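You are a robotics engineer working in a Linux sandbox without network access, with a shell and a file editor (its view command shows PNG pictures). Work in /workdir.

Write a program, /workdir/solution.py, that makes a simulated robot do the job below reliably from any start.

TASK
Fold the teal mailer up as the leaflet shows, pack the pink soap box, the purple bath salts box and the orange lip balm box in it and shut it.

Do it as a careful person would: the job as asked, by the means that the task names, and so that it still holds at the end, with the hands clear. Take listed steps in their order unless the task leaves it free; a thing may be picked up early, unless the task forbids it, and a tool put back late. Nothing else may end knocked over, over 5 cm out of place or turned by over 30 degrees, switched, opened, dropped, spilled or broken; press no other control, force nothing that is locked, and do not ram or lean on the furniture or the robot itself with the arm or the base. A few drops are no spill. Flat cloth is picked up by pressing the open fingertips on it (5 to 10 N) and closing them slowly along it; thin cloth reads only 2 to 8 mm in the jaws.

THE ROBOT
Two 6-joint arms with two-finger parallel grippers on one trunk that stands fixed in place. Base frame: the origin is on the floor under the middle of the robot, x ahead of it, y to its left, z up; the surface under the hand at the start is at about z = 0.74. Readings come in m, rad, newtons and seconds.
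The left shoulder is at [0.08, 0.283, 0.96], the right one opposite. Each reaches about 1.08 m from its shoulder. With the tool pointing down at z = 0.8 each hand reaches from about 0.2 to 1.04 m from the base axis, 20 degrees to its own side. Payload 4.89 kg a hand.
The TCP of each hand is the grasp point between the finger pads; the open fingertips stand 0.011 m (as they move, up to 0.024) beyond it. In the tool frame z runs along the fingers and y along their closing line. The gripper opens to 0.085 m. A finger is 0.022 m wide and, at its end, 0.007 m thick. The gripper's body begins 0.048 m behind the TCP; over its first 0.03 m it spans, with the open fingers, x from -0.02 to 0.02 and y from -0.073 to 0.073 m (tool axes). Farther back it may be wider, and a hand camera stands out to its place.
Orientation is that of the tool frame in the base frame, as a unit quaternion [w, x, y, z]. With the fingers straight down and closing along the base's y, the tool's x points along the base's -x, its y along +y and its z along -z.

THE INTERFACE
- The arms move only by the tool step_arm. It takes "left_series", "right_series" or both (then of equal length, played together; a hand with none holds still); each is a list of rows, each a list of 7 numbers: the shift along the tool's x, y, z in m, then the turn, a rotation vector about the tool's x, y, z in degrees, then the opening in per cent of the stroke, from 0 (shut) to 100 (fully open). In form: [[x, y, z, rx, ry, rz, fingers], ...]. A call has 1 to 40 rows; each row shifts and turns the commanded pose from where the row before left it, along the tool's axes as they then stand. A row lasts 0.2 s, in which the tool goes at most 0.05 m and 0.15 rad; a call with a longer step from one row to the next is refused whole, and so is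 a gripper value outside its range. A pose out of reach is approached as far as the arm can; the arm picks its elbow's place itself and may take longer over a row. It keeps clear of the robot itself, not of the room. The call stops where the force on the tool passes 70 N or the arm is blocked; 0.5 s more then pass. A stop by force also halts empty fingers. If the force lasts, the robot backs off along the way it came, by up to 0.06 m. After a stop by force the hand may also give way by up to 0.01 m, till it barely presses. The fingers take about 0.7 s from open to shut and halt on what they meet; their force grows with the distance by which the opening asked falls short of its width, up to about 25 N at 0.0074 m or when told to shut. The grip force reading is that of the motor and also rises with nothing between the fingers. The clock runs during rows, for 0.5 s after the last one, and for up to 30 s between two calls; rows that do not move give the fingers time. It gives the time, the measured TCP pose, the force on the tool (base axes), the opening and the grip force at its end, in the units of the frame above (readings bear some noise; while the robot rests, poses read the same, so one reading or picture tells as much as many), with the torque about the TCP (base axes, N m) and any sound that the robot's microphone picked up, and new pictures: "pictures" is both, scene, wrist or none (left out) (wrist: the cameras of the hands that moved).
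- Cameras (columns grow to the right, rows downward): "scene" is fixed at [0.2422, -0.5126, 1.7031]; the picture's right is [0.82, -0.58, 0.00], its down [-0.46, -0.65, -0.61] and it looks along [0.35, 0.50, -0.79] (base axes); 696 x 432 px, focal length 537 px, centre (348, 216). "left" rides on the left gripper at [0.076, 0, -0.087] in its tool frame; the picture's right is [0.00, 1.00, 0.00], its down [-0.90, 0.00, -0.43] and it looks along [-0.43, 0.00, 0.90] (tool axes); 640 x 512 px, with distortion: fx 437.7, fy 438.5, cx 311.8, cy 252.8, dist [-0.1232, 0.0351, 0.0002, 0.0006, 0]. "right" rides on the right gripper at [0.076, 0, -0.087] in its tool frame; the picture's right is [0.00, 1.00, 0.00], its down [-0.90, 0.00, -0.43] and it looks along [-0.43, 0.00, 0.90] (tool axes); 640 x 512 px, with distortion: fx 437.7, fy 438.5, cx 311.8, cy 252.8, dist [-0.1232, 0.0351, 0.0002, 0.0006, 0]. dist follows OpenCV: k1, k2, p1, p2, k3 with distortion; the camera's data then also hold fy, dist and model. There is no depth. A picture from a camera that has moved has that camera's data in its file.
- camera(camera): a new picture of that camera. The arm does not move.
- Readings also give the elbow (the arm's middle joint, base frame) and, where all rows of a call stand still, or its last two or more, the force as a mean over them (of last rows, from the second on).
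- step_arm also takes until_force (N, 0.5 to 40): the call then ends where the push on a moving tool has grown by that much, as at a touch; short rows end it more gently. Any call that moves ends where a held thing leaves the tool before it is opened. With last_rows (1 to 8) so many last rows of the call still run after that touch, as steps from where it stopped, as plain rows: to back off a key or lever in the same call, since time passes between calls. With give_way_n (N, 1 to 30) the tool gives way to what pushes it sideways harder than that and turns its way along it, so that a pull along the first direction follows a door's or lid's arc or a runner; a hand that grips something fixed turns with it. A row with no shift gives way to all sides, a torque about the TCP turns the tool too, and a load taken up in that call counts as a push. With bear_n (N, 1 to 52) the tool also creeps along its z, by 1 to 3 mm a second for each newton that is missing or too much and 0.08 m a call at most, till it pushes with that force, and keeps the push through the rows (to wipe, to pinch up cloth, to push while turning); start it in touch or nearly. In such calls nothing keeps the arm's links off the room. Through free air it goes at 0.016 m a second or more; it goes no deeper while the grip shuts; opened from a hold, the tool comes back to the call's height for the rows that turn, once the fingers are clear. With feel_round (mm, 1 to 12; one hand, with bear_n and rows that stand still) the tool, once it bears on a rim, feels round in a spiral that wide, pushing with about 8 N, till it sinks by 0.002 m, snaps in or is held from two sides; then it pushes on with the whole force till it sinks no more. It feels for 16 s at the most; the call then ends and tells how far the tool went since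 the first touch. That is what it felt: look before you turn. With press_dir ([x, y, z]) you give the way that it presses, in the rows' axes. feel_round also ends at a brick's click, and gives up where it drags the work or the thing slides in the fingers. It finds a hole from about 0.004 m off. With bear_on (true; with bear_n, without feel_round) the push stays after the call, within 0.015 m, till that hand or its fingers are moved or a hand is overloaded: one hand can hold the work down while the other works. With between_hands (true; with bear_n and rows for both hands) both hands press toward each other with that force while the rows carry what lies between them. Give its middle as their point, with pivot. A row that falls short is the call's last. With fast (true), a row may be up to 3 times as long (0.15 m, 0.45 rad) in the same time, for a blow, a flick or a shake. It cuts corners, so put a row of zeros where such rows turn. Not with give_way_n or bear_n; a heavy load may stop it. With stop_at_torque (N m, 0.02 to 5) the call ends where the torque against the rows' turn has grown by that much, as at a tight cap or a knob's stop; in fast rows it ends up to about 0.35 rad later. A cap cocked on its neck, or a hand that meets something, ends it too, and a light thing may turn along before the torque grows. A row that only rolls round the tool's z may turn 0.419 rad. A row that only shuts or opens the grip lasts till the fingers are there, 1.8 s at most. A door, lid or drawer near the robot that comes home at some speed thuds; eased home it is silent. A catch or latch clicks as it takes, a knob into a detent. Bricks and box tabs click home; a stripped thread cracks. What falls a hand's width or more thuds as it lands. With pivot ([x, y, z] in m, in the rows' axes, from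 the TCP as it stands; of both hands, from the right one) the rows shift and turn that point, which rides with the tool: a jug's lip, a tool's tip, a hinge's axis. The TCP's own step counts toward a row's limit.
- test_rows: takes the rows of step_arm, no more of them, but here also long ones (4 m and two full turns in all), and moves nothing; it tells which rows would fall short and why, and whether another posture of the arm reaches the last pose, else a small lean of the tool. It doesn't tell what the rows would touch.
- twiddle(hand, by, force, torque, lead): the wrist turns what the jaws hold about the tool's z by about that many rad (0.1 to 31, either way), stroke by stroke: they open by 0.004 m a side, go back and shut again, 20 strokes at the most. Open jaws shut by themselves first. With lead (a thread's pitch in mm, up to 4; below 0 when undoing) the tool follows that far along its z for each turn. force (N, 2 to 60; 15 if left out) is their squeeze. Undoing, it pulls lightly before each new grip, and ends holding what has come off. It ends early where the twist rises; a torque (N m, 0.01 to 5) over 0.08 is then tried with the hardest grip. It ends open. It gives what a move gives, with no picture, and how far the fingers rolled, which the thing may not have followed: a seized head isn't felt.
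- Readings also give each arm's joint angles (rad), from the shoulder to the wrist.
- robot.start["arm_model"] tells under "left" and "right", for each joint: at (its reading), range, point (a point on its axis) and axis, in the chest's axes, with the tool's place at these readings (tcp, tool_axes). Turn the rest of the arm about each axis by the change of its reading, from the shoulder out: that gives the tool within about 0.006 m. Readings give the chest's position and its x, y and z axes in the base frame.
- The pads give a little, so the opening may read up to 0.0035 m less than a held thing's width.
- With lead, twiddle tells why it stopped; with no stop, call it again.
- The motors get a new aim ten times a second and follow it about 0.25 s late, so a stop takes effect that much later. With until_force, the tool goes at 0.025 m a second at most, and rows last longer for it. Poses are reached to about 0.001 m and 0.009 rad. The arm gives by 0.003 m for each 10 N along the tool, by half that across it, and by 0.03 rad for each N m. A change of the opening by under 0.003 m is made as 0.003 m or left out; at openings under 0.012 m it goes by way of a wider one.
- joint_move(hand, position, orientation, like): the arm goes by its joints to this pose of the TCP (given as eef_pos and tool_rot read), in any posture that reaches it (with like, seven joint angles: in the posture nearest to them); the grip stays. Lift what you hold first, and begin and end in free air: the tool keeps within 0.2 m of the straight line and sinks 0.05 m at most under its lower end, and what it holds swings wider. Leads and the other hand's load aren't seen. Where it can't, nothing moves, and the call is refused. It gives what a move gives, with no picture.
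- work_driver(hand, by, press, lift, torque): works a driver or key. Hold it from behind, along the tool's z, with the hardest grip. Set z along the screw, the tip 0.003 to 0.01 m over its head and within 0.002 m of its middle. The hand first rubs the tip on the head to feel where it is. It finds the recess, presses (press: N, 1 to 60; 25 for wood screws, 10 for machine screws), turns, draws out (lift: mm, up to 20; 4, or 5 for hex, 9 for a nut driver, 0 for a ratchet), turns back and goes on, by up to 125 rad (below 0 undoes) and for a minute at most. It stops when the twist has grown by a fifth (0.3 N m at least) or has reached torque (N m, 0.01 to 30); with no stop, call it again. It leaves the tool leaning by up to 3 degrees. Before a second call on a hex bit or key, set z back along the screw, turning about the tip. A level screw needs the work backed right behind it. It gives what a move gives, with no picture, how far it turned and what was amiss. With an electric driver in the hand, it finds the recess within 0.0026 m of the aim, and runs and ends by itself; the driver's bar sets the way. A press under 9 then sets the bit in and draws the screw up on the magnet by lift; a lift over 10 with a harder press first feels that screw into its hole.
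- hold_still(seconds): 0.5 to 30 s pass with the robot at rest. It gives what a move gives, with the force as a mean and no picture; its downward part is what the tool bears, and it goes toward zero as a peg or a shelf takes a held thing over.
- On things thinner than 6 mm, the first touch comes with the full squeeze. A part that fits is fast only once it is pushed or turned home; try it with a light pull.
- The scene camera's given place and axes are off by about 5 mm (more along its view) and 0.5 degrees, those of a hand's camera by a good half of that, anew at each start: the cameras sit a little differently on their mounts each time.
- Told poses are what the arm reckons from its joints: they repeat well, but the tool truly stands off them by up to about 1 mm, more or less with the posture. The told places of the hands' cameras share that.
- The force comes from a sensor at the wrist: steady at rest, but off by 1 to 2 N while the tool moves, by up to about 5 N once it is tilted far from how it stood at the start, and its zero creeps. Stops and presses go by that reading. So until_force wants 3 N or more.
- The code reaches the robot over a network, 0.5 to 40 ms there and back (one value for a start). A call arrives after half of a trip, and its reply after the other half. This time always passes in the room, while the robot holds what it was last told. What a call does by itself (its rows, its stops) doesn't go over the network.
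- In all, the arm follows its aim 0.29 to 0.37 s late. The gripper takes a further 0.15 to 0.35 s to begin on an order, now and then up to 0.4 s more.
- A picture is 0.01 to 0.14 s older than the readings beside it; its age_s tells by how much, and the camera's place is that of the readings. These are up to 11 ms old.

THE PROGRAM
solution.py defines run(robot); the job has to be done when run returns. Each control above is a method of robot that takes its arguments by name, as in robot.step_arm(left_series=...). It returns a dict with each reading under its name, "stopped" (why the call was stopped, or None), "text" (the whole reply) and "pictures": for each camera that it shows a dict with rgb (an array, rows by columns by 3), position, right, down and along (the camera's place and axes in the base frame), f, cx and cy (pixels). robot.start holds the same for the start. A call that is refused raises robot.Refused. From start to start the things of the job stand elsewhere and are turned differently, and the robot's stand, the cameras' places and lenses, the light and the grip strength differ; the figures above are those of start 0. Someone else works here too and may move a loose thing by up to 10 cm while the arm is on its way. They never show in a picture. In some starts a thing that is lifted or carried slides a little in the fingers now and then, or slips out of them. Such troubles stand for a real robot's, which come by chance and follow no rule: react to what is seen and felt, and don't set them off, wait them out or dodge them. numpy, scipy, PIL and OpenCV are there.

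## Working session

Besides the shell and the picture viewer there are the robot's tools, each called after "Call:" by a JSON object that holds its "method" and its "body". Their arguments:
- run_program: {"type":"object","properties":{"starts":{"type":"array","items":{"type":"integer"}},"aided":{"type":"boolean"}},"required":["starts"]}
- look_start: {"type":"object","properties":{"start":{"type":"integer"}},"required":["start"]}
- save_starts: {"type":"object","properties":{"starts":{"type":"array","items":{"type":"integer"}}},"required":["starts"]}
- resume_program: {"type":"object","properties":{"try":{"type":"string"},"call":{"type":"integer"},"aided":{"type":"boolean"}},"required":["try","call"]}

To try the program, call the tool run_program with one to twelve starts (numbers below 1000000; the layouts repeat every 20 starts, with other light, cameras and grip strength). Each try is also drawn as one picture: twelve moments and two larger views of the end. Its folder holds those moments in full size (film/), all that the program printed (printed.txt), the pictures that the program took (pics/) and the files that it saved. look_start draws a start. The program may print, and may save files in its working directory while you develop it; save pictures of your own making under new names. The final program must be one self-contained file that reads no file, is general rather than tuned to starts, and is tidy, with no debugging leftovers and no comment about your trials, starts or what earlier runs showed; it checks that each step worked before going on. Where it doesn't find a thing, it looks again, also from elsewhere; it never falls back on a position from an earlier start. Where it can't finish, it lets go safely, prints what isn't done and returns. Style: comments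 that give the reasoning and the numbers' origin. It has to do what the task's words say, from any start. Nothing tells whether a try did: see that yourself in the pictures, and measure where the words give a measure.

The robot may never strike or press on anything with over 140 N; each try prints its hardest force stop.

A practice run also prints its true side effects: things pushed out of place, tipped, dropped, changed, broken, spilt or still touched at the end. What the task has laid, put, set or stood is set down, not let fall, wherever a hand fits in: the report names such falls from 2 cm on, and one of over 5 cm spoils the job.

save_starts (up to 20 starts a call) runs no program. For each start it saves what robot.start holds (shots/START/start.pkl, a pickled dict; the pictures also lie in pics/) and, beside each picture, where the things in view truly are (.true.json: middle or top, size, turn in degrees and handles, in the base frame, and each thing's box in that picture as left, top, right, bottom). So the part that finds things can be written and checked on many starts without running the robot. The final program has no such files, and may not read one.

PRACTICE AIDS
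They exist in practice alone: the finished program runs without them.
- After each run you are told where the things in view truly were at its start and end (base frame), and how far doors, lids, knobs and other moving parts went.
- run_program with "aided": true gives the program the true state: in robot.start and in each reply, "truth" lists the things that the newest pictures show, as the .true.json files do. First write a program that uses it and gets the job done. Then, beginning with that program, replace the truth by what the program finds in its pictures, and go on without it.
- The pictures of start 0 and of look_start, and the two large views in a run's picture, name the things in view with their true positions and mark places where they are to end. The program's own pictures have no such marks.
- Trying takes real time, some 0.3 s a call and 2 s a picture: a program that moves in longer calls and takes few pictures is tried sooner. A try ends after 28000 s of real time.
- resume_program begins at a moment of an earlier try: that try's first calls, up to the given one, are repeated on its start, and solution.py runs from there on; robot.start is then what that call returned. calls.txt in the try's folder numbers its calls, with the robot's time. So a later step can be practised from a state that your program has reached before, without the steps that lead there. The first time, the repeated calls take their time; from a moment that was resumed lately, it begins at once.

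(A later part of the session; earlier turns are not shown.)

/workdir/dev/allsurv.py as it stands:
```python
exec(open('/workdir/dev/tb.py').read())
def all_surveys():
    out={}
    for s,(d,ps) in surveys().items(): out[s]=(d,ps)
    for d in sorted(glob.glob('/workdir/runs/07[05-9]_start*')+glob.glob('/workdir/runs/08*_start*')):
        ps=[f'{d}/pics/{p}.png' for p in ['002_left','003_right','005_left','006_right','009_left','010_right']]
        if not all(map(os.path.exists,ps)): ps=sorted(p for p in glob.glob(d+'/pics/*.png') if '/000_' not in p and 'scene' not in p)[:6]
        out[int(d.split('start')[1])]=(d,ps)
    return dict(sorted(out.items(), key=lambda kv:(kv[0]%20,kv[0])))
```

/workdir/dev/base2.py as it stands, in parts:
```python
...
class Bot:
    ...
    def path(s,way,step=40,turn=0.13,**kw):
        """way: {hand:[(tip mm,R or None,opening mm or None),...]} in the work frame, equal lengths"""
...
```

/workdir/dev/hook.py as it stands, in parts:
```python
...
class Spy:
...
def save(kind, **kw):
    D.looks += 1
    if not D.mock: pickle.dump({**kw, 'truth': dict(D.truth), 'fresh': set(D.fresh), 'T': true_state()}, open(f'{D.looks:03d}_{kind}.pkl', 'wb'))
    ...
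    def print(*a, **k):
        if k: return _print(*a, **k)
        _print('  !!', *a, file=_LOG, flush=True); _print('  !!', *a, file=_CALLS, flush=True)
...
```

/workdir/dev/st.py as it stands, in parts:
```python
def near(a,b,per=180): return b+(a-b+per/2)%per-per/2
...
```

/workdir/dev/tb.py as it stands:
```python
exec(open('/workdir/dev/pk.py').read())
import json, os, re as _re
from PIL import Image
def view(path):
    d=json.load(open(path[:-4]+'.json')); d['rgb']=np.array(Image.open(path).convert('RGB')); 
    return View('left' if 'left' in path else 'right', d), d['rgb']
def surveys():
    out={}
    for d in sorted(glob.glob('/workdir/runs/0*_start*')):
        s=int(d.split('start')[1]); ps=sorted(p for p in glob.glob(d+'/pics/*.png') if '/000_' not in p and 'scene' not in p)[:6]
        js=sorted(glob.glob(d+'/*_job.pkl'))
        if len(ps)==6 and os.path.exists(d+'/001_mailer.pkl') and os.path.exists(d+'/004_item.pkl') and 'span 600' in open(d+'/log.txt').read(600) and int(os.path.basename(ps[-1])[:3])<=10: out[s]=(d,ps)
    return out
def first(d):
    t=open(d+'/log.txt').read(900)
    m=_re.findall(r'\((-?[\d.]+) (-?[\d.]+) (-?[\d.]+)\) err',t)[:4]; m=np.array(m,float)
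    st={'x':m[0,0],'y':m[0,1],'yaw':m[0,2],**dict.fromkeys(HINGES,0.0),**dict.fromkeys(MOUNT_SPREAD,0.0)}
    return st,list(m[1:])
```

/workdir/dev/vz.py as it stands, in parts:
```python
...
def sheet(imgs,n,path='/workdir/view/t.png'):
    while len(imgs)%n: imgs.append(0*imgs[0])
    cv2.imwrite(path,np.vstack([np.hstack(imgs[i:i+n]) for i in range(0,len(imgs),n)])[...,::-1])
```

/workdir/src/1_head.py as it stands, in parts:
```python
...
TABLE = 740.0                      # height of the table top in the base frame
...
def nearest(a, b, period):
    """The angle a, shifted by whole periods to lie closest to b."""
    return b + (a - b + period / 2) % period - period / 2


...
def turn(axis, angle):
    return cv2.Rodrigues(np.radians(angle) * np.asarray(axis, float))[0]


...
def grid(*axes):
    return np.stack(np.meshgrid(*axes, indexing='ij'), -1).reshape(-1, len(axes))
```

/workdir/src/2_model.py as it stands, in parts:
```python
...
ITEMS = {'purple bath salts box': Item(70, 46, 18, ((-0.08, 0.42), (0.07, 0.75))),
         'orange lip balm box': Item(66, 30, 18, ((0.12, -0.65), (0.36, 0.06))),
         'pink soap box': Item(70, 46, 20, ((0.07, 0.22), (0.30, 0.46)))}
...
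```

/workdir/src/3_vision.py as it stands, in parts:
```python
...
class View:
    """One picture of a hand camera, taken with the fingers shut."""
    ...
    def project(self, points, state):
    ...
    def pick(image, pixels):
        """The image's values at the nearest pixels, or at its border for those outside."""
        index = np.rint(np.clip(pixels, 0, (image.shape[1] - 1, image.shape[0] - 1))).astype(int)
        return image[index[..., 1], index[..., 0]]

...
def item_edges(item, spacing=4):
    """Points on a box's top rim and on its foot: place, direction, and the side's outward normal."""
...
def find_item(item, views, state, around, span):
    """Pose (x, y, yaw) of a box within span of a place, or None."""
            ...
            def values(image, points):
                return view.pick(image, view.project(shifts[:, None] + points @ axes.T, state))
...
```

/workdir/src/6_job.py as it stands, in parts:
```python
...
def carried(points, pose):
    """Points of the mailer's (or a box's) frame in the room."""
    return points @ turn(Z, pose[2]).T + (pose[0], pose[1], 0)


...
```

```bash
cd /workdir; cat > dev/sheet.py <<'E'
import sys,glob,os
from PIL import Image,ImageDraw
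d=glob.glob(f'/workdir/runs/{sys.argv[1]}*')[0]; ps=[glob.glob(f'{d}/pics/{int(k):03d}_*.png')[0] for k in sys.argv[2:]]
W,H=400,260; n=min(4,len(ps))
im=Image.new('RGB',(n*W,((len(ps)+n-1)//n)*H))
for i,p in enumerate(ps):
    a=Image.open(p).crop((0,0,640,416)).resize((W,H)); ImageDraw.Draw(a).text((3,3),os.path.basename(p),fill=(255,255,0)); im.paste(a,((i%n)*W,(i//n)*H))
im.save('/tmp/sheet.png')
E
ls runs/079_start269/pics/*.png | tail -30 | head -9| xargs -n1 basename | tr '\n' ' '; python3 dev/sheet.py 079_start269 362 365 374 375 378 381 384 391; tail -62 runs/079_start269/calls.txt | head -14| awk '{printf "%s:%s:%s ", $1,$2,substr($4,1,4)}'; sed -n '1,88p' src/6_job.py; grep -n "HAND_OUTLINE" -B3 -A6 src/5_ways.py src/4_hands.py src/1_head.py| cut -d- -f3- | head -40
```

```text
272_right.png 310_left.png 311_right.png 318_left.png 333_left.png 348_left.png 349_right.png 353_right.png 361_left.png 300:727.9:step 301:730.2:step 302:730.2:came 303:730.4:came 304:740.9:step 305:743.6:step 306:743.6:came 307:745.0:step 308:750.7:step 309:752.4:step 310:754.1:step 311:756.2:step 312:758.5:step 313:762.9:step # ------------------------------------------------------------------ the job

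Step = namedtuple('Step', 'name done attempt tries', defaults=[5])
CLEAR = 265                        # fingertips at this height pass over the upright lid and flap
SHOULDER = {LEFT: np.array([60, 420, 220]), RIGHT: np.array([60, -420, 220])}   # the arms' second joints
GRIP_POINT = np.array([0, 60, CARD])    # the middle of the flat blank's area
SCOOP_ROOM = np.array([(-255, 0, 0), (255, 0, 0), (0, 315, 0)])     # where fingers ride on the table
ORBIT = 18                         # radius of the circles in which the blank is slid while it is turned
# The hand's outermost points, from the fingertips along its axes: knuckles, camera, plug, wrist.
HAND_OUTLINE = np.array([(0, 73, -70), (0, -73, -70), (96, 17, -115), (96, -17, -115), (60, 0, -120), (-55, 0, -110),
                         (38, 0, -200), (-38, 0, -200), (0, 38, -200), (0, -38, -200)])
LOW = 36                           # the fingertips carry a box at this height: 30 mm over the table
SQUEEZE = 3                        # asked under a box's width: about 10 N, which a light carton bears

INSIDE = 85                        # from the middle to an inner wall


def carried(points, pose):
    """Points of the mailer's (or a box's) frame in the room."""
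    return points @ turn(Z, pose[2]).T + (pose[0], pose[1], 0)


def box_rim(name, pose):
    return carried(item_edges(ITEMS[name], 8)[0], pose)


class Job:
    def __init__(self, robot):
        self.hands = Hands(robot)
        self.state = {'x': 600, 'y': 150, 'yaw': 0, **dict.fromkeys(HINGES, 0.0), **dict.fromkeys(MOUNT_SPREAD, 0.0)}
        self.expected = {}          # what the last attempt should have changed
        self.free = set()           # hinges that have been worked on, and that no locked wall holds
        self.locked = set()         # sides whose wall has clicked home
        self.views = []             # the newest pictures of the mailer
        self.loose = {}             # boxes on the table: x, y, yaw in the room
        self.packed = {}            # boxes in the mailer: u, v, yaw in its frame
        self.balked = []            # grasps at a box that met something, and are not to be repeated
        self.table = None
        self.last_look = None       # the arms' readings at that time: while they stand, nothing has been moved
        self.calibrated = False

    def stages(self):
        """Lists of steps, in the leaflet's order."""
        def folding(name, hinge, least, attempt, *arguments):
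            return Step(name, lambda: self.state[hinge] > least or Lid(self.state).tucked, lambda: attempt(*arguments))

        def placing(place, *slack):
            return Step('bring the mailer into reach', lambda: self.is_at(place, *slack) or Lid(self.state).tucked,
                        lambda: self.bring_to(place), 10)

        def for_sides(make):
            return [make(side) for side in (RIGHT, LEFT)]

        front, back, sides = self.work_places()
        lid_up = Step('raise the lid', lambda: Lid(self.state).angle < 17 or Lid(self.state).tucked, self.raise_lid)
        return [
            [placing(front), Step('calibrate the cameras', lambda: self.calibrated, self.calibrate),
             folding('fold the front wall up', 'front wall', 66, self.fold_front)],
            [placing(back), folding('fold the back wall up', 'back wall', 66, self.fold_back)],
            [placing(sides, 30, 9),
             *for_sides(lambda side: Step(f'fold the {side} ears in', lambda: not self.open_ears(side),
                                          lambda: self.fold_ears(side))),
             *for_sides(lambda side: Step(f'lock the {side} wall', lambda: side in self.locked,
                                          lambda: self.fold_side(side)))],
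            [lid_up, placing(sides, 60, 15),
             *(Step(f'pack the {name}', lambda name=name: name in self.packed, lambda name=name: self.pack(name), 8)
               for name in ITEMS)],
            [lid_up, placing(sides, 60, 15),
             *for_sides(lambda side: folding(f'fold the {side} wing in', side + ' wing', 81, self.fold_wing, side)),
             folding('fold the flap in', 'flap', 40, self.fold_flap),
             Step('shut the lid', lambda: Lid(self.state).angle > 85, self.shut_lid)]]

    def work_through(self, stage):
        """Attempt the first step that is not done and look at the outcome, until the last one is done."""
        tries = Counter()
        while not stage[-1].done():
            step = next(step for step in stage if not step.done())
            tries[step.name] += 1
            if tries[step.name] > step.tries:
                raise GiveUp(f'could not {step.name}')
            self.expected = {}
            self.hands.work_in(*pose_of(self.state))
            try:
                step.attempt()
            except Blocked as why:
                print(f'{step.name}: {why}')
            self.look()
```

View /tmp/sheet.png

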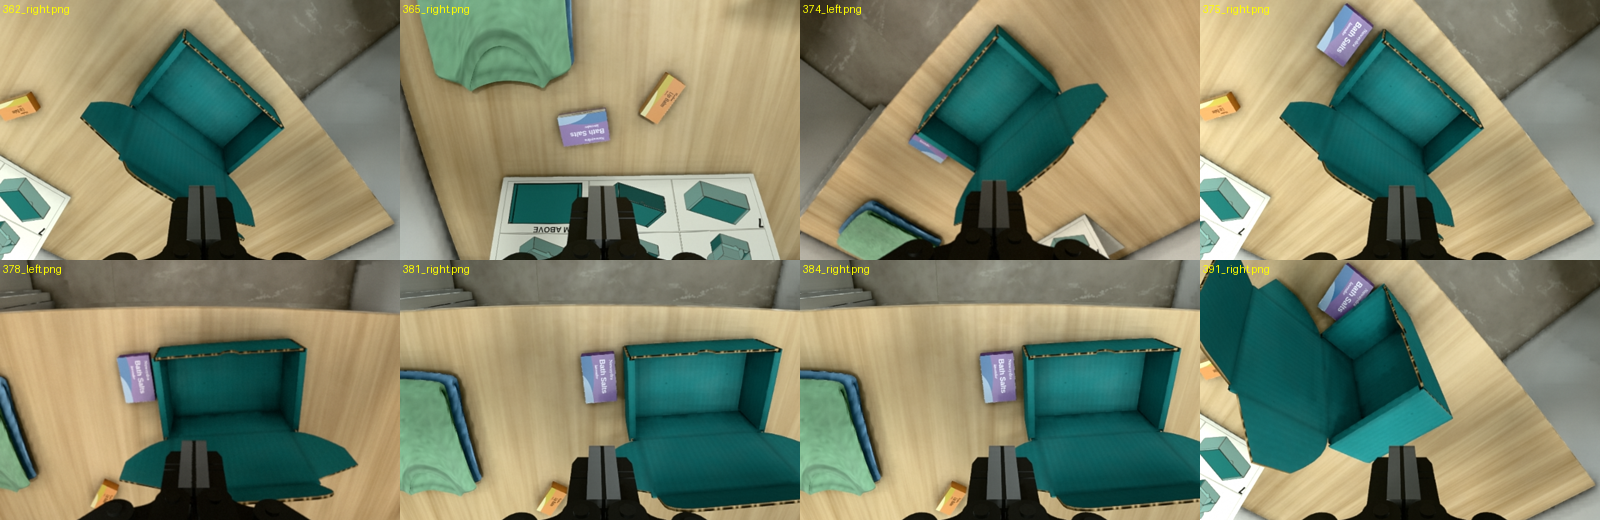

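```bash
cd /workdir; ls runs/079_start187/pics/*.png | xargs -n1 basename | sed 's/.png//; s/_left/L/; s/_right/R/' | tr '\n' ' '; sed -n '184,312p' src/6_job.py
```

```text
000L 000R 000_scene 002L 003R 005L 006R 009L 010R 013L 014R 016L 017R 019L 020R 033L 034R 037L 038R 041L 042R 045L 046R 048L 049R 065L 066R 093L 094R 133L 134R 150L 151R 164L 165R 173R 186L 187R 195L 208L 209R 217R 233R 270L 271R 279L 294L 309L 310R 313L 316L 327L 328R 331R 343L 344R 347R 349L 350R 352L 353R 355L 356R 358L 359R 361L 362R 364L 365R 369L 371L 372R 374L 375R 377L 378R 380L 381R 383L 384R 386L 387R 393L 394R 398L 400L 401R 403L 404R 406L 407R 409L 410R 412L 413R 415L 416R 422L 423R 426L 429L 430R 432L 433R 435L 436R 438L 439R 441L 442R 444L 445R 451L 452R 455L 458L 459R 461L 462R 464L 465R 467L 468R 470L 471R 473L 474R 477L 479L 480R 482L 483R 485L 486R 488L 489R 491L 492R 494L 495R 502L 503R 506L 508L 509R 511L 512R 514L 515R 517L 518R 520L 521R 523L 524R 527L 529L 530R 532L 533R 535L 536R 538L 539R 541L 542R 544L 545R 552L 553R 556L 558L 559R 561L 562R 564L 565R 567L 568R 570L 571R 573L 574R 577L 579L 580R 582L 583R 586L 587R 590R 592L 593R 595L 596R 598L 599R 601L 602R 604L 605R 607L 608R 611L 613L 614R 616L 617R 619L 620R 622L 623R 625L 626R 628L 629R 637L 638R 641L 643L 644R 646L 647R 649L 650R 652L 653R 655L 656R 658L 659R 662L 664L 665R 667L 668R 670L 671R 673L 674R 676L 677R 679L 680R 688L 689R 692L 694L 695R 697L 698R 700L 701R 703L 704R 706L 707R 709L 710R 713L 715L 716R 718L 719R 721L 722R 724L 725R 727L 728R 730L 731R 739L 740R     def work_places(self):
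        """Where the mailer is to lie, its front toward the robot. For the front wall a finger rides
        on the table 145 mm before it; for the back wall the arm has to get behind the flap; for the
        side walls the left arm, which stands 520 mm out from the middle, has to clear the room's wall."""
        table = self.table
        x = max(450, table.front + 145)
        places = np.array([(x, 110, -90), (x, 110, -90) if x < 510 else (max(510, table.front + 45), 160, -90),
                           (min(x, max(560, table.front + 100)), table.wall - 560, -90)])
        for place in places[:2]:
            place[1] += max(range(0, 121, 15), key=lambda by: min(
                20, table.clearance(carried(EDGE_PLACE, place + (0, by, 0))).min()))
        return places

    def is_at(self, place, far=20, askew=7):
        off = pose_of(self.state) - place
        return np.hypot(*off[:2]) < far and abs(nearest(off[2], 0, 360)) < askew

    @staticmethod
    def swept(points, route):
        """The places that points of the mailer's frame pass on its way through these poses."""
        return np.vstack([carried(points, a + share * (b - a)) for a, b in zip(route, route[1:])
                          for share in np.linspace(0, 1, 2 + int(np.linalg.norm((b - a) * (1, 1, 4)) / 20))])[:, :2]

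    def route_to(self, place):
        """Poses on the way there: straight, or by a spot with room to turn the blank round."""
        start = pose_of(self.state)
        goal = np.array([*place[:2], nearest(place[2], start[2], 360)])
        routes = [[start, goal]]
        if abs(goal[2] - start[2]) > 35:
            for spot in grid(self.table.front + np.arange(130, 420, 40), self.table.wall - np.arange(280, 481, 40), [0]):
                routes.append([start, *([*(spot - turn(Z, yaw) @ GRIP_POINT)[:2], yaw] for yaw in (start[2], goal[2])), goal])

        def cost(route):
            squeeze = max(0, 25 + ORBIT - self.table.clearance(self.swept(EDGE_PLACE[::2], route)).min())
            return 40 * squeeze + 30 * len(route) + np.linalg.norm(np.diff(route, axis=0)[:, :2], axis=1).sum()

        return min(map(np.array, routes), key=cost)

    def bring_to(self, place):
        """Drag the mailer there. While it is flat, first clear the boxes from all the room it will take."""
        if len(self.locked) == 2:
            return self.pull(place)
        if self.state['front wall'] > 30:
            return self.drag(place)
        route = self.route_to(place)
        later = self.work_places() + (0, 0, route[-1][2] + 90)
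        blank = np.vstack([EDGE_PLACE[::2], SPOT_PLACE, SCOOP_ROOM])
        taken = cKDTree(np.vstack([self.swept(blank[:-len(SCOOP_ROOM)], route), self.swept(blank, later[:2]),
                                   self.swept(blank[np.abs(blank[:, 1]) < 70], later[1:])]))
        for name in ITEMS:
            if taken.query(box_rim(name, self.loose[name])[:, :2])[0].min() < 20:
                self.set_aside(name, taken)
                self.look()
        self.drag(next((pose for pose in route[1:] if not self.is_at(pose)), place))

    def drag(self, place):
        """Press the open fingers on the card, which slides more easily on the table than under them."""
        hands, start = self.hands, pose_of(self.state)
        spin = nearest(place[2] - start[2], 0, 360)
        if self.state['back wall'] < 30:
            point, width, axes = GRIP_POINT, STROKE, tool(170 - spin / 2)
        else:
            point, width, axes = np.array([0, -5, CARD]), 70, turn(Z, start[2]) @ tool(-90, 0, -18)     # under the flap
        here, there = carried(point, start), carried(point, place)
        self.step_aside(RIGHT)
        hands.move(LEFT, [Pose(here - 140 * axes[:, 2] + 140 * Z, axes, width), Pose(here - 140 * axes[:, 2])])
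        hands.move(LEFT, [Pose(here + 3 * Z - gap * axes[:, 2]) for gap in (18, 10, 3)])
        hands.press(LEFT, 20)
        self.expected = dict(zip(('x', 'y', 'yaw'), (*place[:2], start[2] + spin)))
        # The table grips the card further out than the fingers do, so the card only turns with them while
        # it slides, 4.5 mm for each degree. Where the way is shorter than that, the hand circles on it.
        length = np.linalg.norm(there - here)
        laps = np.ceil((4.5 * abs(spin) - length) / (2 * np.pi * ORBIT)) if 3 * abs(spin) > length else 0
        way, first = [], hands.tip(LEFT)
        for share in steps(0, 1, 1 / max(1, abs(spin) / 3, 14 * laps)):
            circling = ORBIT * min(1, 4 * laps * share, 4 * laps * (1 - share)) * turn(Z, 360 * laps * share) @ U
            # The card lags behind the fingers by a tenth to a fifth.
            way.append(Pose(first + 1.15 * (there - here) * share + circling, turn(Z, 1.1 * spin * share) @ axes))
        hands.move(LEFT, way, step=9)
        hands.move(LEFT, hands.rising(LEFT, 0) + [Pose(way[-1].tip - 140 * way[-1].axes[:, 2])])

    def pull(self, place):
        """The finished tray is stiff enough to be taken along by its front wall."""
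        hands, start = self.hands, pose_of(self.state)
        change = np.array([*place[:2], nearest(place[2], start[2], 360)]) - start
        self.pinch_front(LEFT, Pose(np.array([200, -60, 290]), tool(-90)))
        tip, axes = hands.tip(LEFT), hands.aim[LEFT][1]
        hands.work_in()
        self.expected = dict(zip(('x', 'y', 'yaw'), start + change))
        hands.move(LEFT, [Pose(carried(tip, start + share * change), turn(Z, share * change[2]) @ axes)
                          for share in steps(0, 1, 0.1)], step=10)
        hands.work_in(*start + change)
        self.release_front(LEFT)

    # -------------------------------------------------------------- folding

    def scoop(self, hand, swing, legs):
        """Flat card leaves no room for a finger under it. So the fingertips ride on the table, press on
        the cut edge and carry it up by friction; the crease keeps a little of that. legs: (angle, N)."""
        hands, start = self.hands, swing.against_edge(0) + 4 * swing.outward
        hands.move(hand, [Pose(start + 40 * Z, tool(swing.camera), 0)] + [Pose(start + z * Z) for z in (14, 7, 3)], step=30)
        hands.press(hand, 5, rows=9)       # half a millimetre higher, the fingertips would ride over the card
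        hands.press(hand, 9, rows=14, direction=-swing.outward, stay=False)     # meet the stiff edge gently
        if legs[0][1] > 9:
            hands.press(hand, legs[0][1] + 1, rows=8, direction=-swing.outward, stay=False)
        angle = 0
        for goal, force in legs:
            off = hands.tip(hand) - swing.against_edge(angle)
            hands.move(hand, [Pose(swing.against_edge(a) + off) for a in steps(angle, goal, 3)], bear=(force, -swing.outward))
            angle = goal
        hands.move(hand, [Pose(swing.against_edge(a) + (2 + 0.2 * (angle - a)) * swing.outward) for a in steps(angle, 5, 6)])

    def get_under(self, hand, swing, keys, angle):
        """Come down with the panel's edge between the fingers, and close in on it."""
        outside, here = swing.outside(keys, angle), self.hands.tip(hand)
        above = max(swing.edge(angle, 0)[2] + 25, outside.tip[2] + 25)
        self.hands.move(hand, [Pose(here + max(above - here[2], 0) * Z), outside._replace(tip=outside.tip * (1, 1, 0) + above * Z),
                               outside, swing.under_edge(keys, angle)])

    def bend(self, hand, swing, keys, start, end, rest):
        """Turn a panel from start to end by its edge, and follow it back till it has come to rest."""
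        hands = self.hands
        self.get_under(hand, swing, keys, start)
        hands.move(hand, swing.arc(keys, start, end, 3))
        hands.wait(3)
        outside = swing.outside(keys, rest)
        hands.move(hand, swing.arc(keys, end, rest, 6) + [outside, Pose(outside.tip + 55 * Z)])

    def fold_front(self):
```

```bash
cd /workdir; python3 dev/sheet.py 079_start187 3 6 10 347 350 353 369 398 426 455 65 66; sed -n '44,68p' runs/079_start187/calls.txt | awk '{printf "%s:%s:%s ", $1,$2,substr($4,1,4)}'; sed -n '312,329p' src/6_job.py
```

```text
44:77.5:step 45:79.0:step 46:80.2:step 47:81.5:step 48:83.7:step 49:86.2:step 50:87.3:step 51:89.8:step 52:94.2:step 53:94.2:came 54:94.3:came 55:103.4:step 56:104.8:step 57:106.7:step 58:108.1:step 59:109.4:step 60:110.6:step 61:112.9:step 62:115.3:step 63:118.8:step 64:121.1:step 65:124.3:step 66:126.2:step 67:128.4:step 68:137.1:step     def fold_front(self):
        hands, angle = self.hands, self.state['front wall']
        self.expected = {'front wall': 78}
        # The holder leans back out of the wall's way; far out on the table only the left arm can.
        hand, holder = (LEFT, RIGHT) if self.state['x'] < 560 else (RIGHT, LEFT)
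        side, holding = SIDE[hand], tool(90, 0, 25)
        swing = Swing(np.array([22 * side, -56.5, 0]), -V, 65, -90 + 90 * side)
        hands.move_both({hand: [Pose(np.array([120 * side, -110, 290]), tool(swing.camera), 0),
                                Pose(np.array([22 * side, -135, 110]))],
                         holder: [Pose(np.array([-90 * side, 20, 290]), tool(90), STROKE),
                                  Pose(np.array([0, 25, 80]), holding)]})
        hands.hold(holder, np.array([0, 20, CARD]), holding, STROKE, brace=-3)
        if angle < 9:
            self.scoop(hand, swing, [(38, 12)])
        # Beyond 142 degrees the ears' feet would meet the side panels.
        keys = [(8, 30, 5, 30), (20, 30, 13, 30), (55, 30, 16, 30), (90, 30, 16, 28), (142, 42, 16, 24)]
        self.bend(hand, swing, keys, max(8, angle - 4), 142, 66)
```

View /tmp/sheet.png

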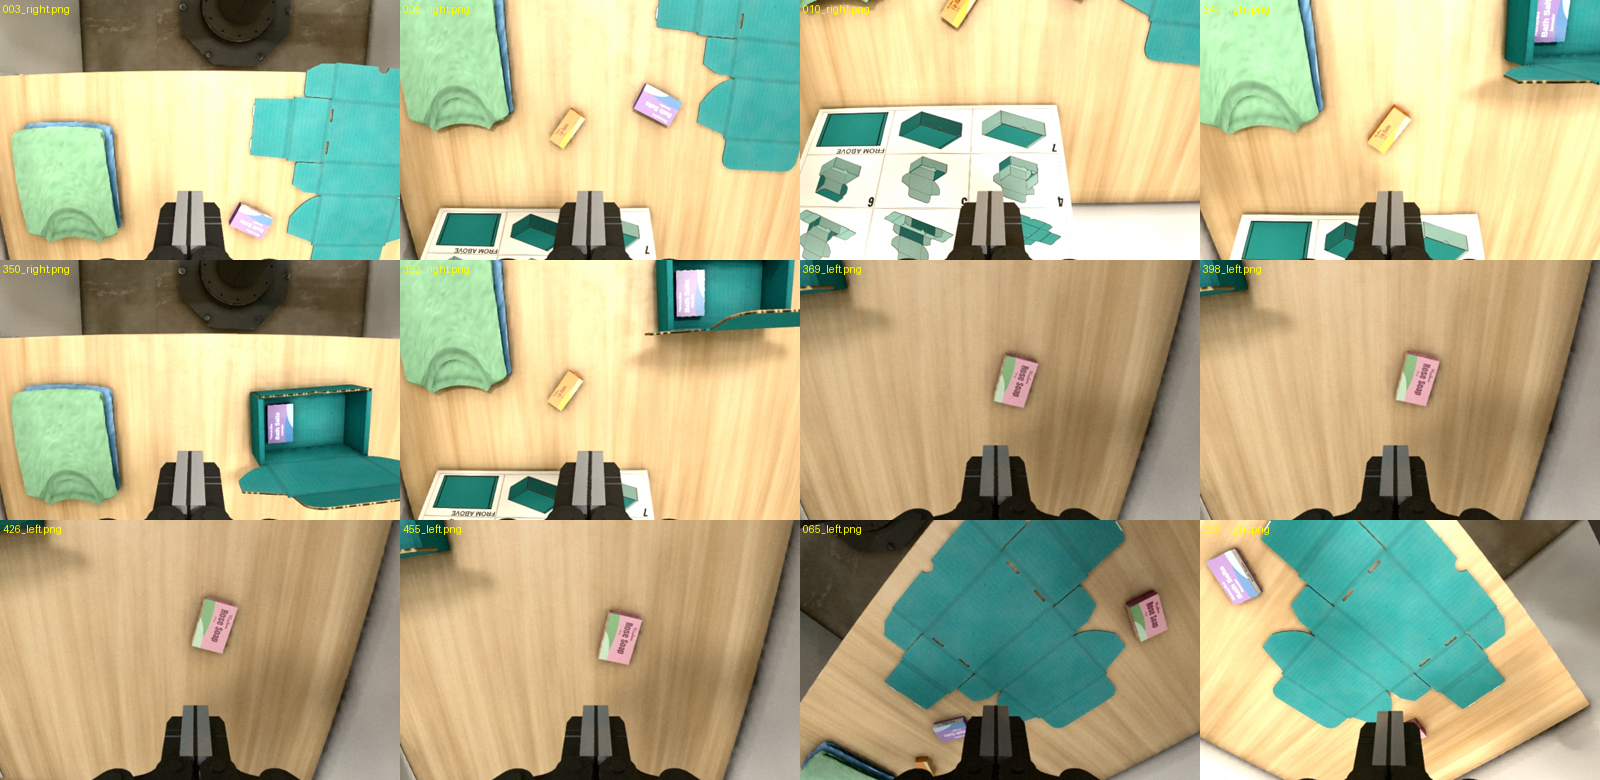

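```bash
cd /workdir; grep -n "^ITEMS" -A3 src/2_model.py | cut -c1-150; python3 - <<'E'
import json,glob
d=json.load(open('/workdir/shots/7/pics/000_scene.true.json'))
print(type(d), [k for k in d] if isinstance(d,dict) else d[1])
E
cat > dev/boxtruth.py <<'E'
exec(open('/workdir/dev/allsurv.py').read())
def load(p,gain=1,cast=(1,1,1)):
    d=json.load(open(p[:-4]+'.json')); rgb=np.array(Image.open(p).convert('RGB')).astype(float)
    d['rgb']=np.clip(rgb*gain*np.array(cast),0,255).astype(np.uint8); return ('left' if 'left' in p else 'right'),d
E
```

```text
9:ITEMS = {'purple bath salts box': Item(70, 46, 18, ((-0.08, 0.42), (0.07, 0.75))),
10-         'orange lip balm box': Item(66, 30, 18, ((0.12, -0.65), (0.36, 0.06))),
11-         'pink soap box': Item(70, 46, 20, ((0.07, 0.22), (0.30, 0.46)))}
12-
<class 'dict'> ['time_s', 'things']
```

```bash
cd /workdir; python3 - <<'E'
import json,glob
d=json.load(open('/workdir/shots/7/pics/000_scene.true.json'))
print([t for t in d['things'] if 'lip' in str(t)])
E
```

```text
[{'name': 'orange lip balm box', 'centre': [0.615, -0.217, 0.749], 'size': [0.066, 0.03, 0.018], 'yaw': 144.0, 'tilt': 0, 'foot_top_z': [0.74, 0.758], 'box': [435, 188, 456, 208]}]
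```

```bash
cd /workdir; cat >> dev/boxtruth.py <<'E'
TRUE={}
for L in range(20):
    for f in glob.glob(f'/workdir/shots/{L}/pics/*.true.json'):
        for t in json.load(open(f))['things']:
            if t['name'] in ITEMS: TRUE.setdefault(L,{})[t['name']]=np.array([t['centre'][0]*1000,t['centre'][1]*1000,t['yaw']])
S=all_surveys()
LAY={s%20:first(d) for s,(d,ps) in S.items() if os.path.exists(d+'/log.txt')}
for L,(st,bx) in LAY.items():
    for n,b in zip(ITEMS,bx): TRUE.setdefault(L,{}).setdefault(n,b)
E
cat > /tmp/a.py <<'E'
exec(open('/workdir/dev/boxtruth.py').read())
import matplotlib; matplotlib.use('Agg'); import matplotlib.pyplot as plt
E
python3 /tmp/a.py 2>&1 | tail -1
cat > /tmp/a.py <<'E'
exec(open('/workdir/dev/boxtruth.py').read())
from PIL import ImageDraw
rows=[]
for s,(d,ps) in S.items():
    st=LAY[s%20][0]
    for p in ps:
        v,rgb=view(p)
        for n in ITEMS:
            it=ITEMS[n]; pose=TRUE[s%20][n]
            pts=carried(grid(np.linspace(-.5,.5,48)*it.length*1.3,np.linspace(-.5,.5,32)*it.length*1.3*2/3,[it.height]),pose)
            px=v.project(pts,st)
            if not v.pick(v.clear,px).all(): continue
            inner=v.project(carried(grid(np.linspace(-.35,.35,20)*it.length,np.linspace(-.3,.3,10)*it.width,[it.height]),pose),st)
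            t=v.pick(v.tint,inner); m=((t>it.tint[0])&(t<it.tint[1])).all(-1)&v.pick(v.lit,inner)
            wood=np.median(rgb[v.wood],0)
            rows.append((n,m.mean(),s,os.path.basename(p),v.pick(rgb,px).reshape(48,32,3),np.median(t,0),np.median(v.pick(rgb,inner),0),wood))
im=Image.new('RGB',(16*70,3*110),'white')
for k,n in enumerate(ITEMS):
    r=sorted([x for x in rows if x[0]==n],key=lambda x:x[1]); print(n,len(r),np.percentile([x[1] for x in r],[0,2,5,10,50]).round(2))
    for x in r[:6]+[r[len(r)//2]]: print('   %.2f'%x[1],x[2],x[3],x[5].round(2),x[6],x[7])
    for i,x in enumerate(r[:12]+r[len(r)//2:len(r)//2+4]):
        im.paste(Image.fromarray(x[4]).resize((64,96)),(i*70,k*110+12)); ImageDraw.Draw(im).text((i*70,k*110),'%d %.2f'%(x[2],x[1]),fill=0)
im.save('/tmp/sheet.png')
E
python3 /tmp/a.py
```

```text
ModuleNotFoundError: No module named 'matplotlib'
purple bath salts box 123 [0.4  0.44 0.47 0.49 0.65]
   0.41 108 002_left.png [-0.11  0.49] [192.  164.  205.5] [231. 191. 140.]
   0.43 12 006_right.png [-0.05  0.49] [203. 184. 245.] [241. 212. 169.]
   0.43 23 006_right.png [-0.09  0.48] [183. 168. 199.] [192. 164. 117.]
   0.46 5 003_right.png [-0.05  0.46] [190. 171. 217.] [219. 188. 146.]
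   0.46 234 006_right.png [-0.01  0.43] [217. 181. 210.] [226. 191. 141.]
   0.46 5 006_right.png [-0.06  0.47] [185.5 169.  213. ] [209. 179. 138.]
   0.65 11 009_left.png [-0.04  0.57] [184. 153. 191.] [199. 160. 109.]
orange lip balm box 84 [0.06 0.11 0.22 0.34 0.65]
   0.07 187 006_right.png [ 0.01 -0.11] [255. 220. 138.] [254. 227. 164.]
   0.09 234 009_left.png [0.03 0.02] [255. 198. 146.] [254. 210. 155.]
   0.12 33 005_left.png [-0.01 -0.14] [255.  200.5 113. ] [247. 196. 137.]
   0.17 10 006_right.png [ 0.07 -0.1 ] [254. 193. 122.] [237. 197. 142.]
   0.21 160 005_left.png [0.06 0.  ] [255.  203.5 138. ] [254. 219. 148.]
   0.24 33 010_right.png [ 0.11 -0.06] [254. 188. 127.] [227. 188. 134.]
   0.66 170 006_right.png [ 0.17 -0.13] [211. 165. 106.] [179. 165. 124.]
pink soap box 86 [0.2  0.24 0.34 0.42 0.6 ]
   0.20 123 005_left.png [-0.03  0.33] [253.  221.  217.5] [254. 214. 153.]
   0.23 160 005_left.png [-0.01  0.34] [253. 220. 202.] [254. 219. 148.]
   0.24 199 009_left.png [0.02 0.33] [240. 206. 201.] [241. 198. 142.]
   0.29 107 005_left.png [0.05 0.33] [251. 202. 187.] [239. 199. 132.]
   0.34 30 009_left.png [0.06 0.32] [232.5 191.5 171. ] [237. 189. 137.]
   0.35 33 009_left.png [0.03 0.35] [252. 196. 191.] [236. 187. 130.]
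   0.60 36 005_left.png [0.14 0.33] [222.5 177.  181.5] [225. 190. 148.]
```

View /tmp/sheet.png

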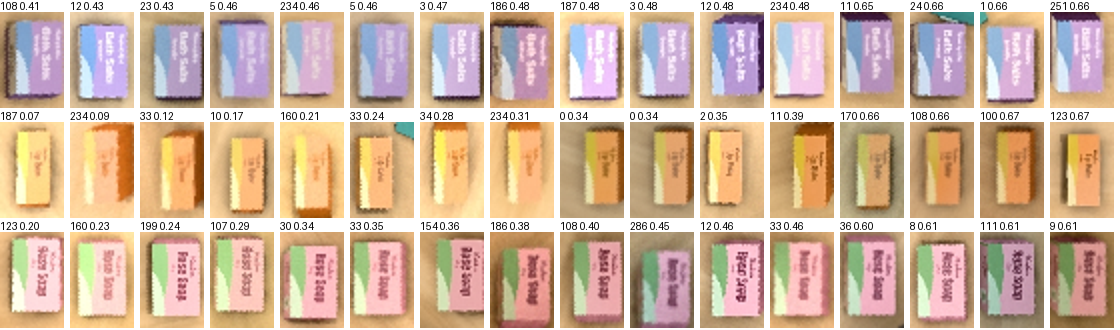

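```bash
cd /workdir; nproc; cat > dev/findtest.py <<'E'
"""findtest [FILE]: find_item on single views (near) and whole surveys (wide); FILE overrides functions"""
import os; os.environ['OMP_NUM_THREADS']=os.environ['OPENBLAS_NUM_THREADS']='1'
exec(open('/workdir/dev/boxtruth.py').read())
import sys, multiprocessing as mp, time
cv2.setNumThreads(0)
ARG=dict((a.split('=')+[1])[:2] for a in sys.argv[1:])
if 'file' in ARG: exec(open(ARG['file']).read())
def eye_hit(p):
    d=json.load(open(p[:-4]+'.json')); e=np.array(d['position'])*1000-TABLE*Z; a=np.array(d['along']); return (e-a*e[2]/a[2])[:2], e
def near_cases():
    out=[]
    for s,(d,ps) in S.items():
        st=LAY[s%20][0]
        for p in ps:
            v=View(*load(p))
            for n in ITEMS:
                pose=TRUE[s%20][n]; rim=carried(item_edges(ITEMS[n])[0]*(1.3,1.5,1),pose)
                if v.pick(v.clear,v.project(rim,st)).all() and np.linalg.norm(v.eye[:2]-pose[:2])<330: out.append((s,[p],n,'survey'))
        for p in sorted(glob.glob(d+'/pics/*.png')):
            if 'scene' in p or '/000_' in p: continue
            hit,e=eye_hit(p)
            for n in ITEMS:
                if abs(e[2]-390)<3 and np.linalg.norm(hit-TRUE[s%20][n][:2])<6 and not any(c[0]==s and c[2]==n and c[3]=='close' for c in out): out.append((s,[p],n,'close'))
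    return out
if not os.path.exists('/workdir/dev/near.pkl'): pickle.dump(near_cases(),open('/workdir/dev/near.pkl','wb'))
CASES=pickle.load(open('/workdir/dev/near.pkl','rb'))
if 'wide' in ARG: CASES=[(s,ps,n,'wide') for s,(d,ps) in S.items() for n in ITEMS]
if 'item' in ARG: CASES=[c for c in CASES if ARG['item'] in c[2]]
GAIN=float(ARG.get('gain',1)); SCORE=[0]
def one(c):
    s,ps,n,kind=c; st=LAY[s%20][0]; true=TRUE[s%20][n]; views=[View(*load(p,GAIN)) for p in ps]
    if 'hide' in ARG:
        views=[]
        for p in ps:
            h,d=load(p,GAIN); v=View(h,d); m=np.zeros(v.clear.shape,np.uint8); q=v.project(carried(item_edges(ITEMS[n])[0]*(1.35,1.7,1.2),true),st)
            if v.pick(v.clear,q).any():
                cv2.fillConvexPoly(m,cv2.convexHull(np.int32(q)),1); ring=(cv2.dilate(m,np.ones((15,15)))>m)&v.wood
                d['rgb'][(m>0)&v.clear]=np.median(d['rgb'][ring if ring.sum()>20 else v.wood],0)
            views.append(View(h,d))
    t=time.process_time(); SCORE[0]=0
    f=find_item(ITEMS[n],views,st,*(((650,50),600) if kind=='wide' else (true[:2]+(11,-17),130)))
    t=time.process_time()-t
    if f is None: return np.nan,np.nan,np.nan,SCORE[0],t
    e=np.array([*(f[:2]-true[:2]),0])@turn(Z,true[2]); return abs(e[0]),abs(e[1]),abs(nearest(f[2]-true[2],0,180)),SCORE[0],t
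with mp.Pool(os.cpu_count()) as P: R=np.array(P.map(one,CASES,4))
for n in ITEMS:
    i=np.array([c[2]==n for c in CASES])
    if not i.any(): continue
    r=R[i]; cs=[c for c in CASES if c[2]==n]; miss=np.isnan(r[:,0]); bad=(r[:,0]>9)|(r[:,1]>6)|(r[:,2]>8); ok=~miss&~bad
    tag=lambda k:'%d/%s%s'%(cs[k][0],os.path.basename(cs[k][1][0])[:5],'c' if cs[k][3]=='close' else '')
    print(n[:6],len(r),'missed',miss.sum(),'bad',bad.sum(),'time %.1f'%r[:,4].mean(),*(['err95',np.percentile(r[ok,:3],95,axis=0).round(1),'score',np.percentile(r[ok,3],[0,2,10,50]).round(2)] if ok.any() else []))
    if 'hide' in ARG: print('   top scores',[(tag(k),round(float(r[k,3]),2)) for k in np.argsort(-r[:,3])[:5]]); continue
    if miss.any(): print('   missed',*[tag(k)+'(%.2f)'%r[k,3] for k in np.flatnonzero(miss)[:8]])
    if bad.any(): print('   bad',*[tag(k)+'(%d %d %d s%.2f)'%tuple(r[k,:4]) for k in np.flatnonzero(bad)[:8]])
E
time python3 dev/findtest.py; python3 dev/findtest.py gain=1.15;  python3 dev/findtest.py wide; python3 dev/findtest.py wide hide
```

```text
2
purple 90 missed 0 bad 6 time 0.3 err95 [5.  5.5 0.7] score [0. 0. 0. 0.]
   bad 2/006_r(1 10 0 s0.00) 2/010_r(3 7 0 s0.00) 23/006_r(1 6 0 s0.00) 4/006_r(1 6 0 s0.00) 10/006_r(2 7 0 s0.00) 11/010_r(3 7 0 s0.00)
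orange 62 missed 2 bad 5 time 0.3 err95 [3.9 5.4 0.8] score [0. 0. 0. 0.]
   missed 2/010_r(0.00) 187/006_r(0.00)
   bad 0/006_r(3 12 10 s0.00) 0/010_r(1 8 0 s0.00) 100/006_r(1 6 10 s0.00) 160/006_r(0 9 11 s0.00) 2/006_r(5 6 0 s0.00)
pink s 79 missed 1 bad 1 time 0.3 err95 [5.1 4.9 0.7] score [0. 0. 0. 0.]
   missed 123/005_l(0.00)
   bad 154/009_l(4 7 0 s0.00)
purple 90 missed 1 bad 7 time 0.3 err95 [5.  5.6 1. ] score [0. 0. 0. 0.]
   missed 34/010_r(0.00)
   bad 2/006_r(1 10 0 s0.00) 2/010_r(3 7 0 s0.00) 23/006_r(1 6 0 s0.00) 4/006_r(1 6 0 s0.00) 187/006_r(0 6 0 s0.00) 10/006_r(2 7 1 s0.00) 11/010_r(3 7 0 s0.00)
orange 62 missed 16 bad 5 time 0.2 err95 [3.9 5.5 0.8] score [0. 0. 0. 0.]
   missed 2/006_r(0.00) 2/010_r(0.00) 22/006_r(0.00) 22/010_r(0.00) 26/010_r(0.00) 126/010_r(0.00) 7/006_r(0.00) 107/006_r(0.00)
   bad 0/006_r(3 12 10 s0.00) 0/010_r(1 9 4 s0.00) 100/006_r(2 6 10 s0.00) 160/006_r(4 13 0 s0.00) 180/006_r(3 8 9 s0.00)
pink s 79 missed 9 bad 1 time 0.3 err95 [5.3 4.9 0.8] score [0. 0. 0. 0.]
   missed 160/005_l(0.00) 123/005_l(0.00) 10/009_l(0.00) 30/009_l(0.00) 130/005_l(0.00) 251/009_l(0.00) 12/002_l(0.00) 12/005_l(0.00)
   bad 154/009_l(4 7 0 s0.00)
purple 62 missed 0 bad 0 time 1.9 err95 [5.5 4.1 1.2] score [0. 0. 0. 0.]
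orange 62 missed 1 bad 6 time 1.6 err95 [4.5 5.1 2.6] score [0. 0. 0. 0.]
   missed 187/002_l(0.00)
   bad 0/002_l(1 7 0 s0.00) 2/002_l(1 6 0 s0.00) 123/002_l(560 26 88 s0.00) 11/002_l(1 13 1 s0.00) 151/002_l(1 2 9 s0.00) 234/002_l(9 1 1 s0.00)
pink s 62 missed 0 bad 5 time 1.9 err95 [5.4 4.6 0.8] score [0. 0. 0. 0.]
   bad 269/002_l(10 2 0 s0.00) 114/002_l(10 15 89 s0.00) 154/002_l(4 7 0 s0.00) 234/002_l(4 12 2 s0.00) 38/002_l(16 3 0 s0.00)
purple 62 missed 62 bad 0 time 0.1
   top scores [('0/002_l', 0.0), ('100/002_l', 0.0), ('160/002_l', 0.0), ('180/002_l', 0.0), ('1/002_l', 0.0)]
orange 62 missed 61 bad 1 time 0.1
   top scores [('0/002_l', 0.0), ('100/002_l', 0.0), ('160/002_l', 0.0), ('180/002_l', 0.0), ('1/002_l', 0.0)]
pink s 62 missed 62 bad 0 time 0.1
   top scores [('0/002_l', 0.0), ('100/002_l', 0.0), ('160/002_l', 0.0), ('180/002_l', 0.0), ('1/002_l', 0.0)]
real	1m27.287s
user	2m11.028s
sys	0m2.480s
```

```bash
cd /workdir; sed -i 's/bad=(r\[:,0\]>9)|(r\[:,1\]>6)|(r\[:,2\]>8)/bad=(r[:,0]>11)|(r[:,1]>8)|(r[:,2]>5)/' dev/findtest.py; cat > /tmp/a.py <<'E'
exec(open('/workdir/dev/boxtruth.py').read())
from PIL import ImageDraw
H={}
def add(k,t): H[k]=H.get(k,0)+np.histogram2d(t[:,1],t[:,0],(np.arange(-1.2,1.0,.01),np.arange(-.6,.8,.01)))[0]
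for s,(d,ps) in S.items():
  st=LAY[s%20][0]
  for p in ps[2:]:
    for g in (1,1.15):
        h,dd=load(p,g); v=View(h,dd); rgb=dd['rgb']; br='clip' if np.median(rgb[v.wood][:,0])>243 else 'norm'
        rest=np.uint8(v.lit&(v.vote<1))
        for n in ITEMS:
            it=ITEMS[n]; pose=TRUE[s%20][n]
            q=v.project(carried(item_edges(it)[0]*(1.35,1.7,1.2),pose),st)
            if v.pick(v.clear,q).any(): cv2.fillConvexPoly(rest,cv2.convexHull(np.int32(q)),0)
            if not v.pick(v.clear,q).all(): continue
            inner=v.project(carried(grid(np.linspace(-.42,.42,20)*it.length,np.linspace(-.4,.4,14)*it.width,[it.height]),pose),st)
            add((br,n[:6]),v.pick(v.tint,inner))
        add((br,'rest'),v.tint[rest>0][::23])
im=Image.new('RGB',(4*290,2*450))
for i,br in enumerate(('norm','clip')):
    for j,n in enumerate(('purple','orange','pink s','rest')):
        h=H[br,n]; h=np.log1p(h/h.sum()*(2e4 if n!='rest' else 3e5)); a=Image.fromarray(np.uint8(255*h/h.max())[::-1]).resize((278,438),0).convert('RGB'); D=ImageDraw.Draw(a)
        X=lambda t:(t+.6)*200; Y=lambda t:(0.99-t)*200
        for it,c in zip(ITEMS.values(),('violet','orange','red')): D.rectangle([X(it.tint[0][0]),Y(it.tint[1][1]),X(it.tint[1][0]),Y(it.tint[0][1])],outline=c)
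        for t in np.arange(-1,1,.2): D.text((0,Y(t)-5),'%.1f'%t,fill='cyan')
        for t in np.arange(-.4,.7,.2): D.text((X(t)-8,425),'%.1f'%t,fill='cyan')
        D.text((150,2),br+' '+n,fill='yellow'); im.paste(a,(j*290,i*450))
im.save('/tmp/sheet.png')
E
python3 /tmp/a.py
```

```text
(no output)
```

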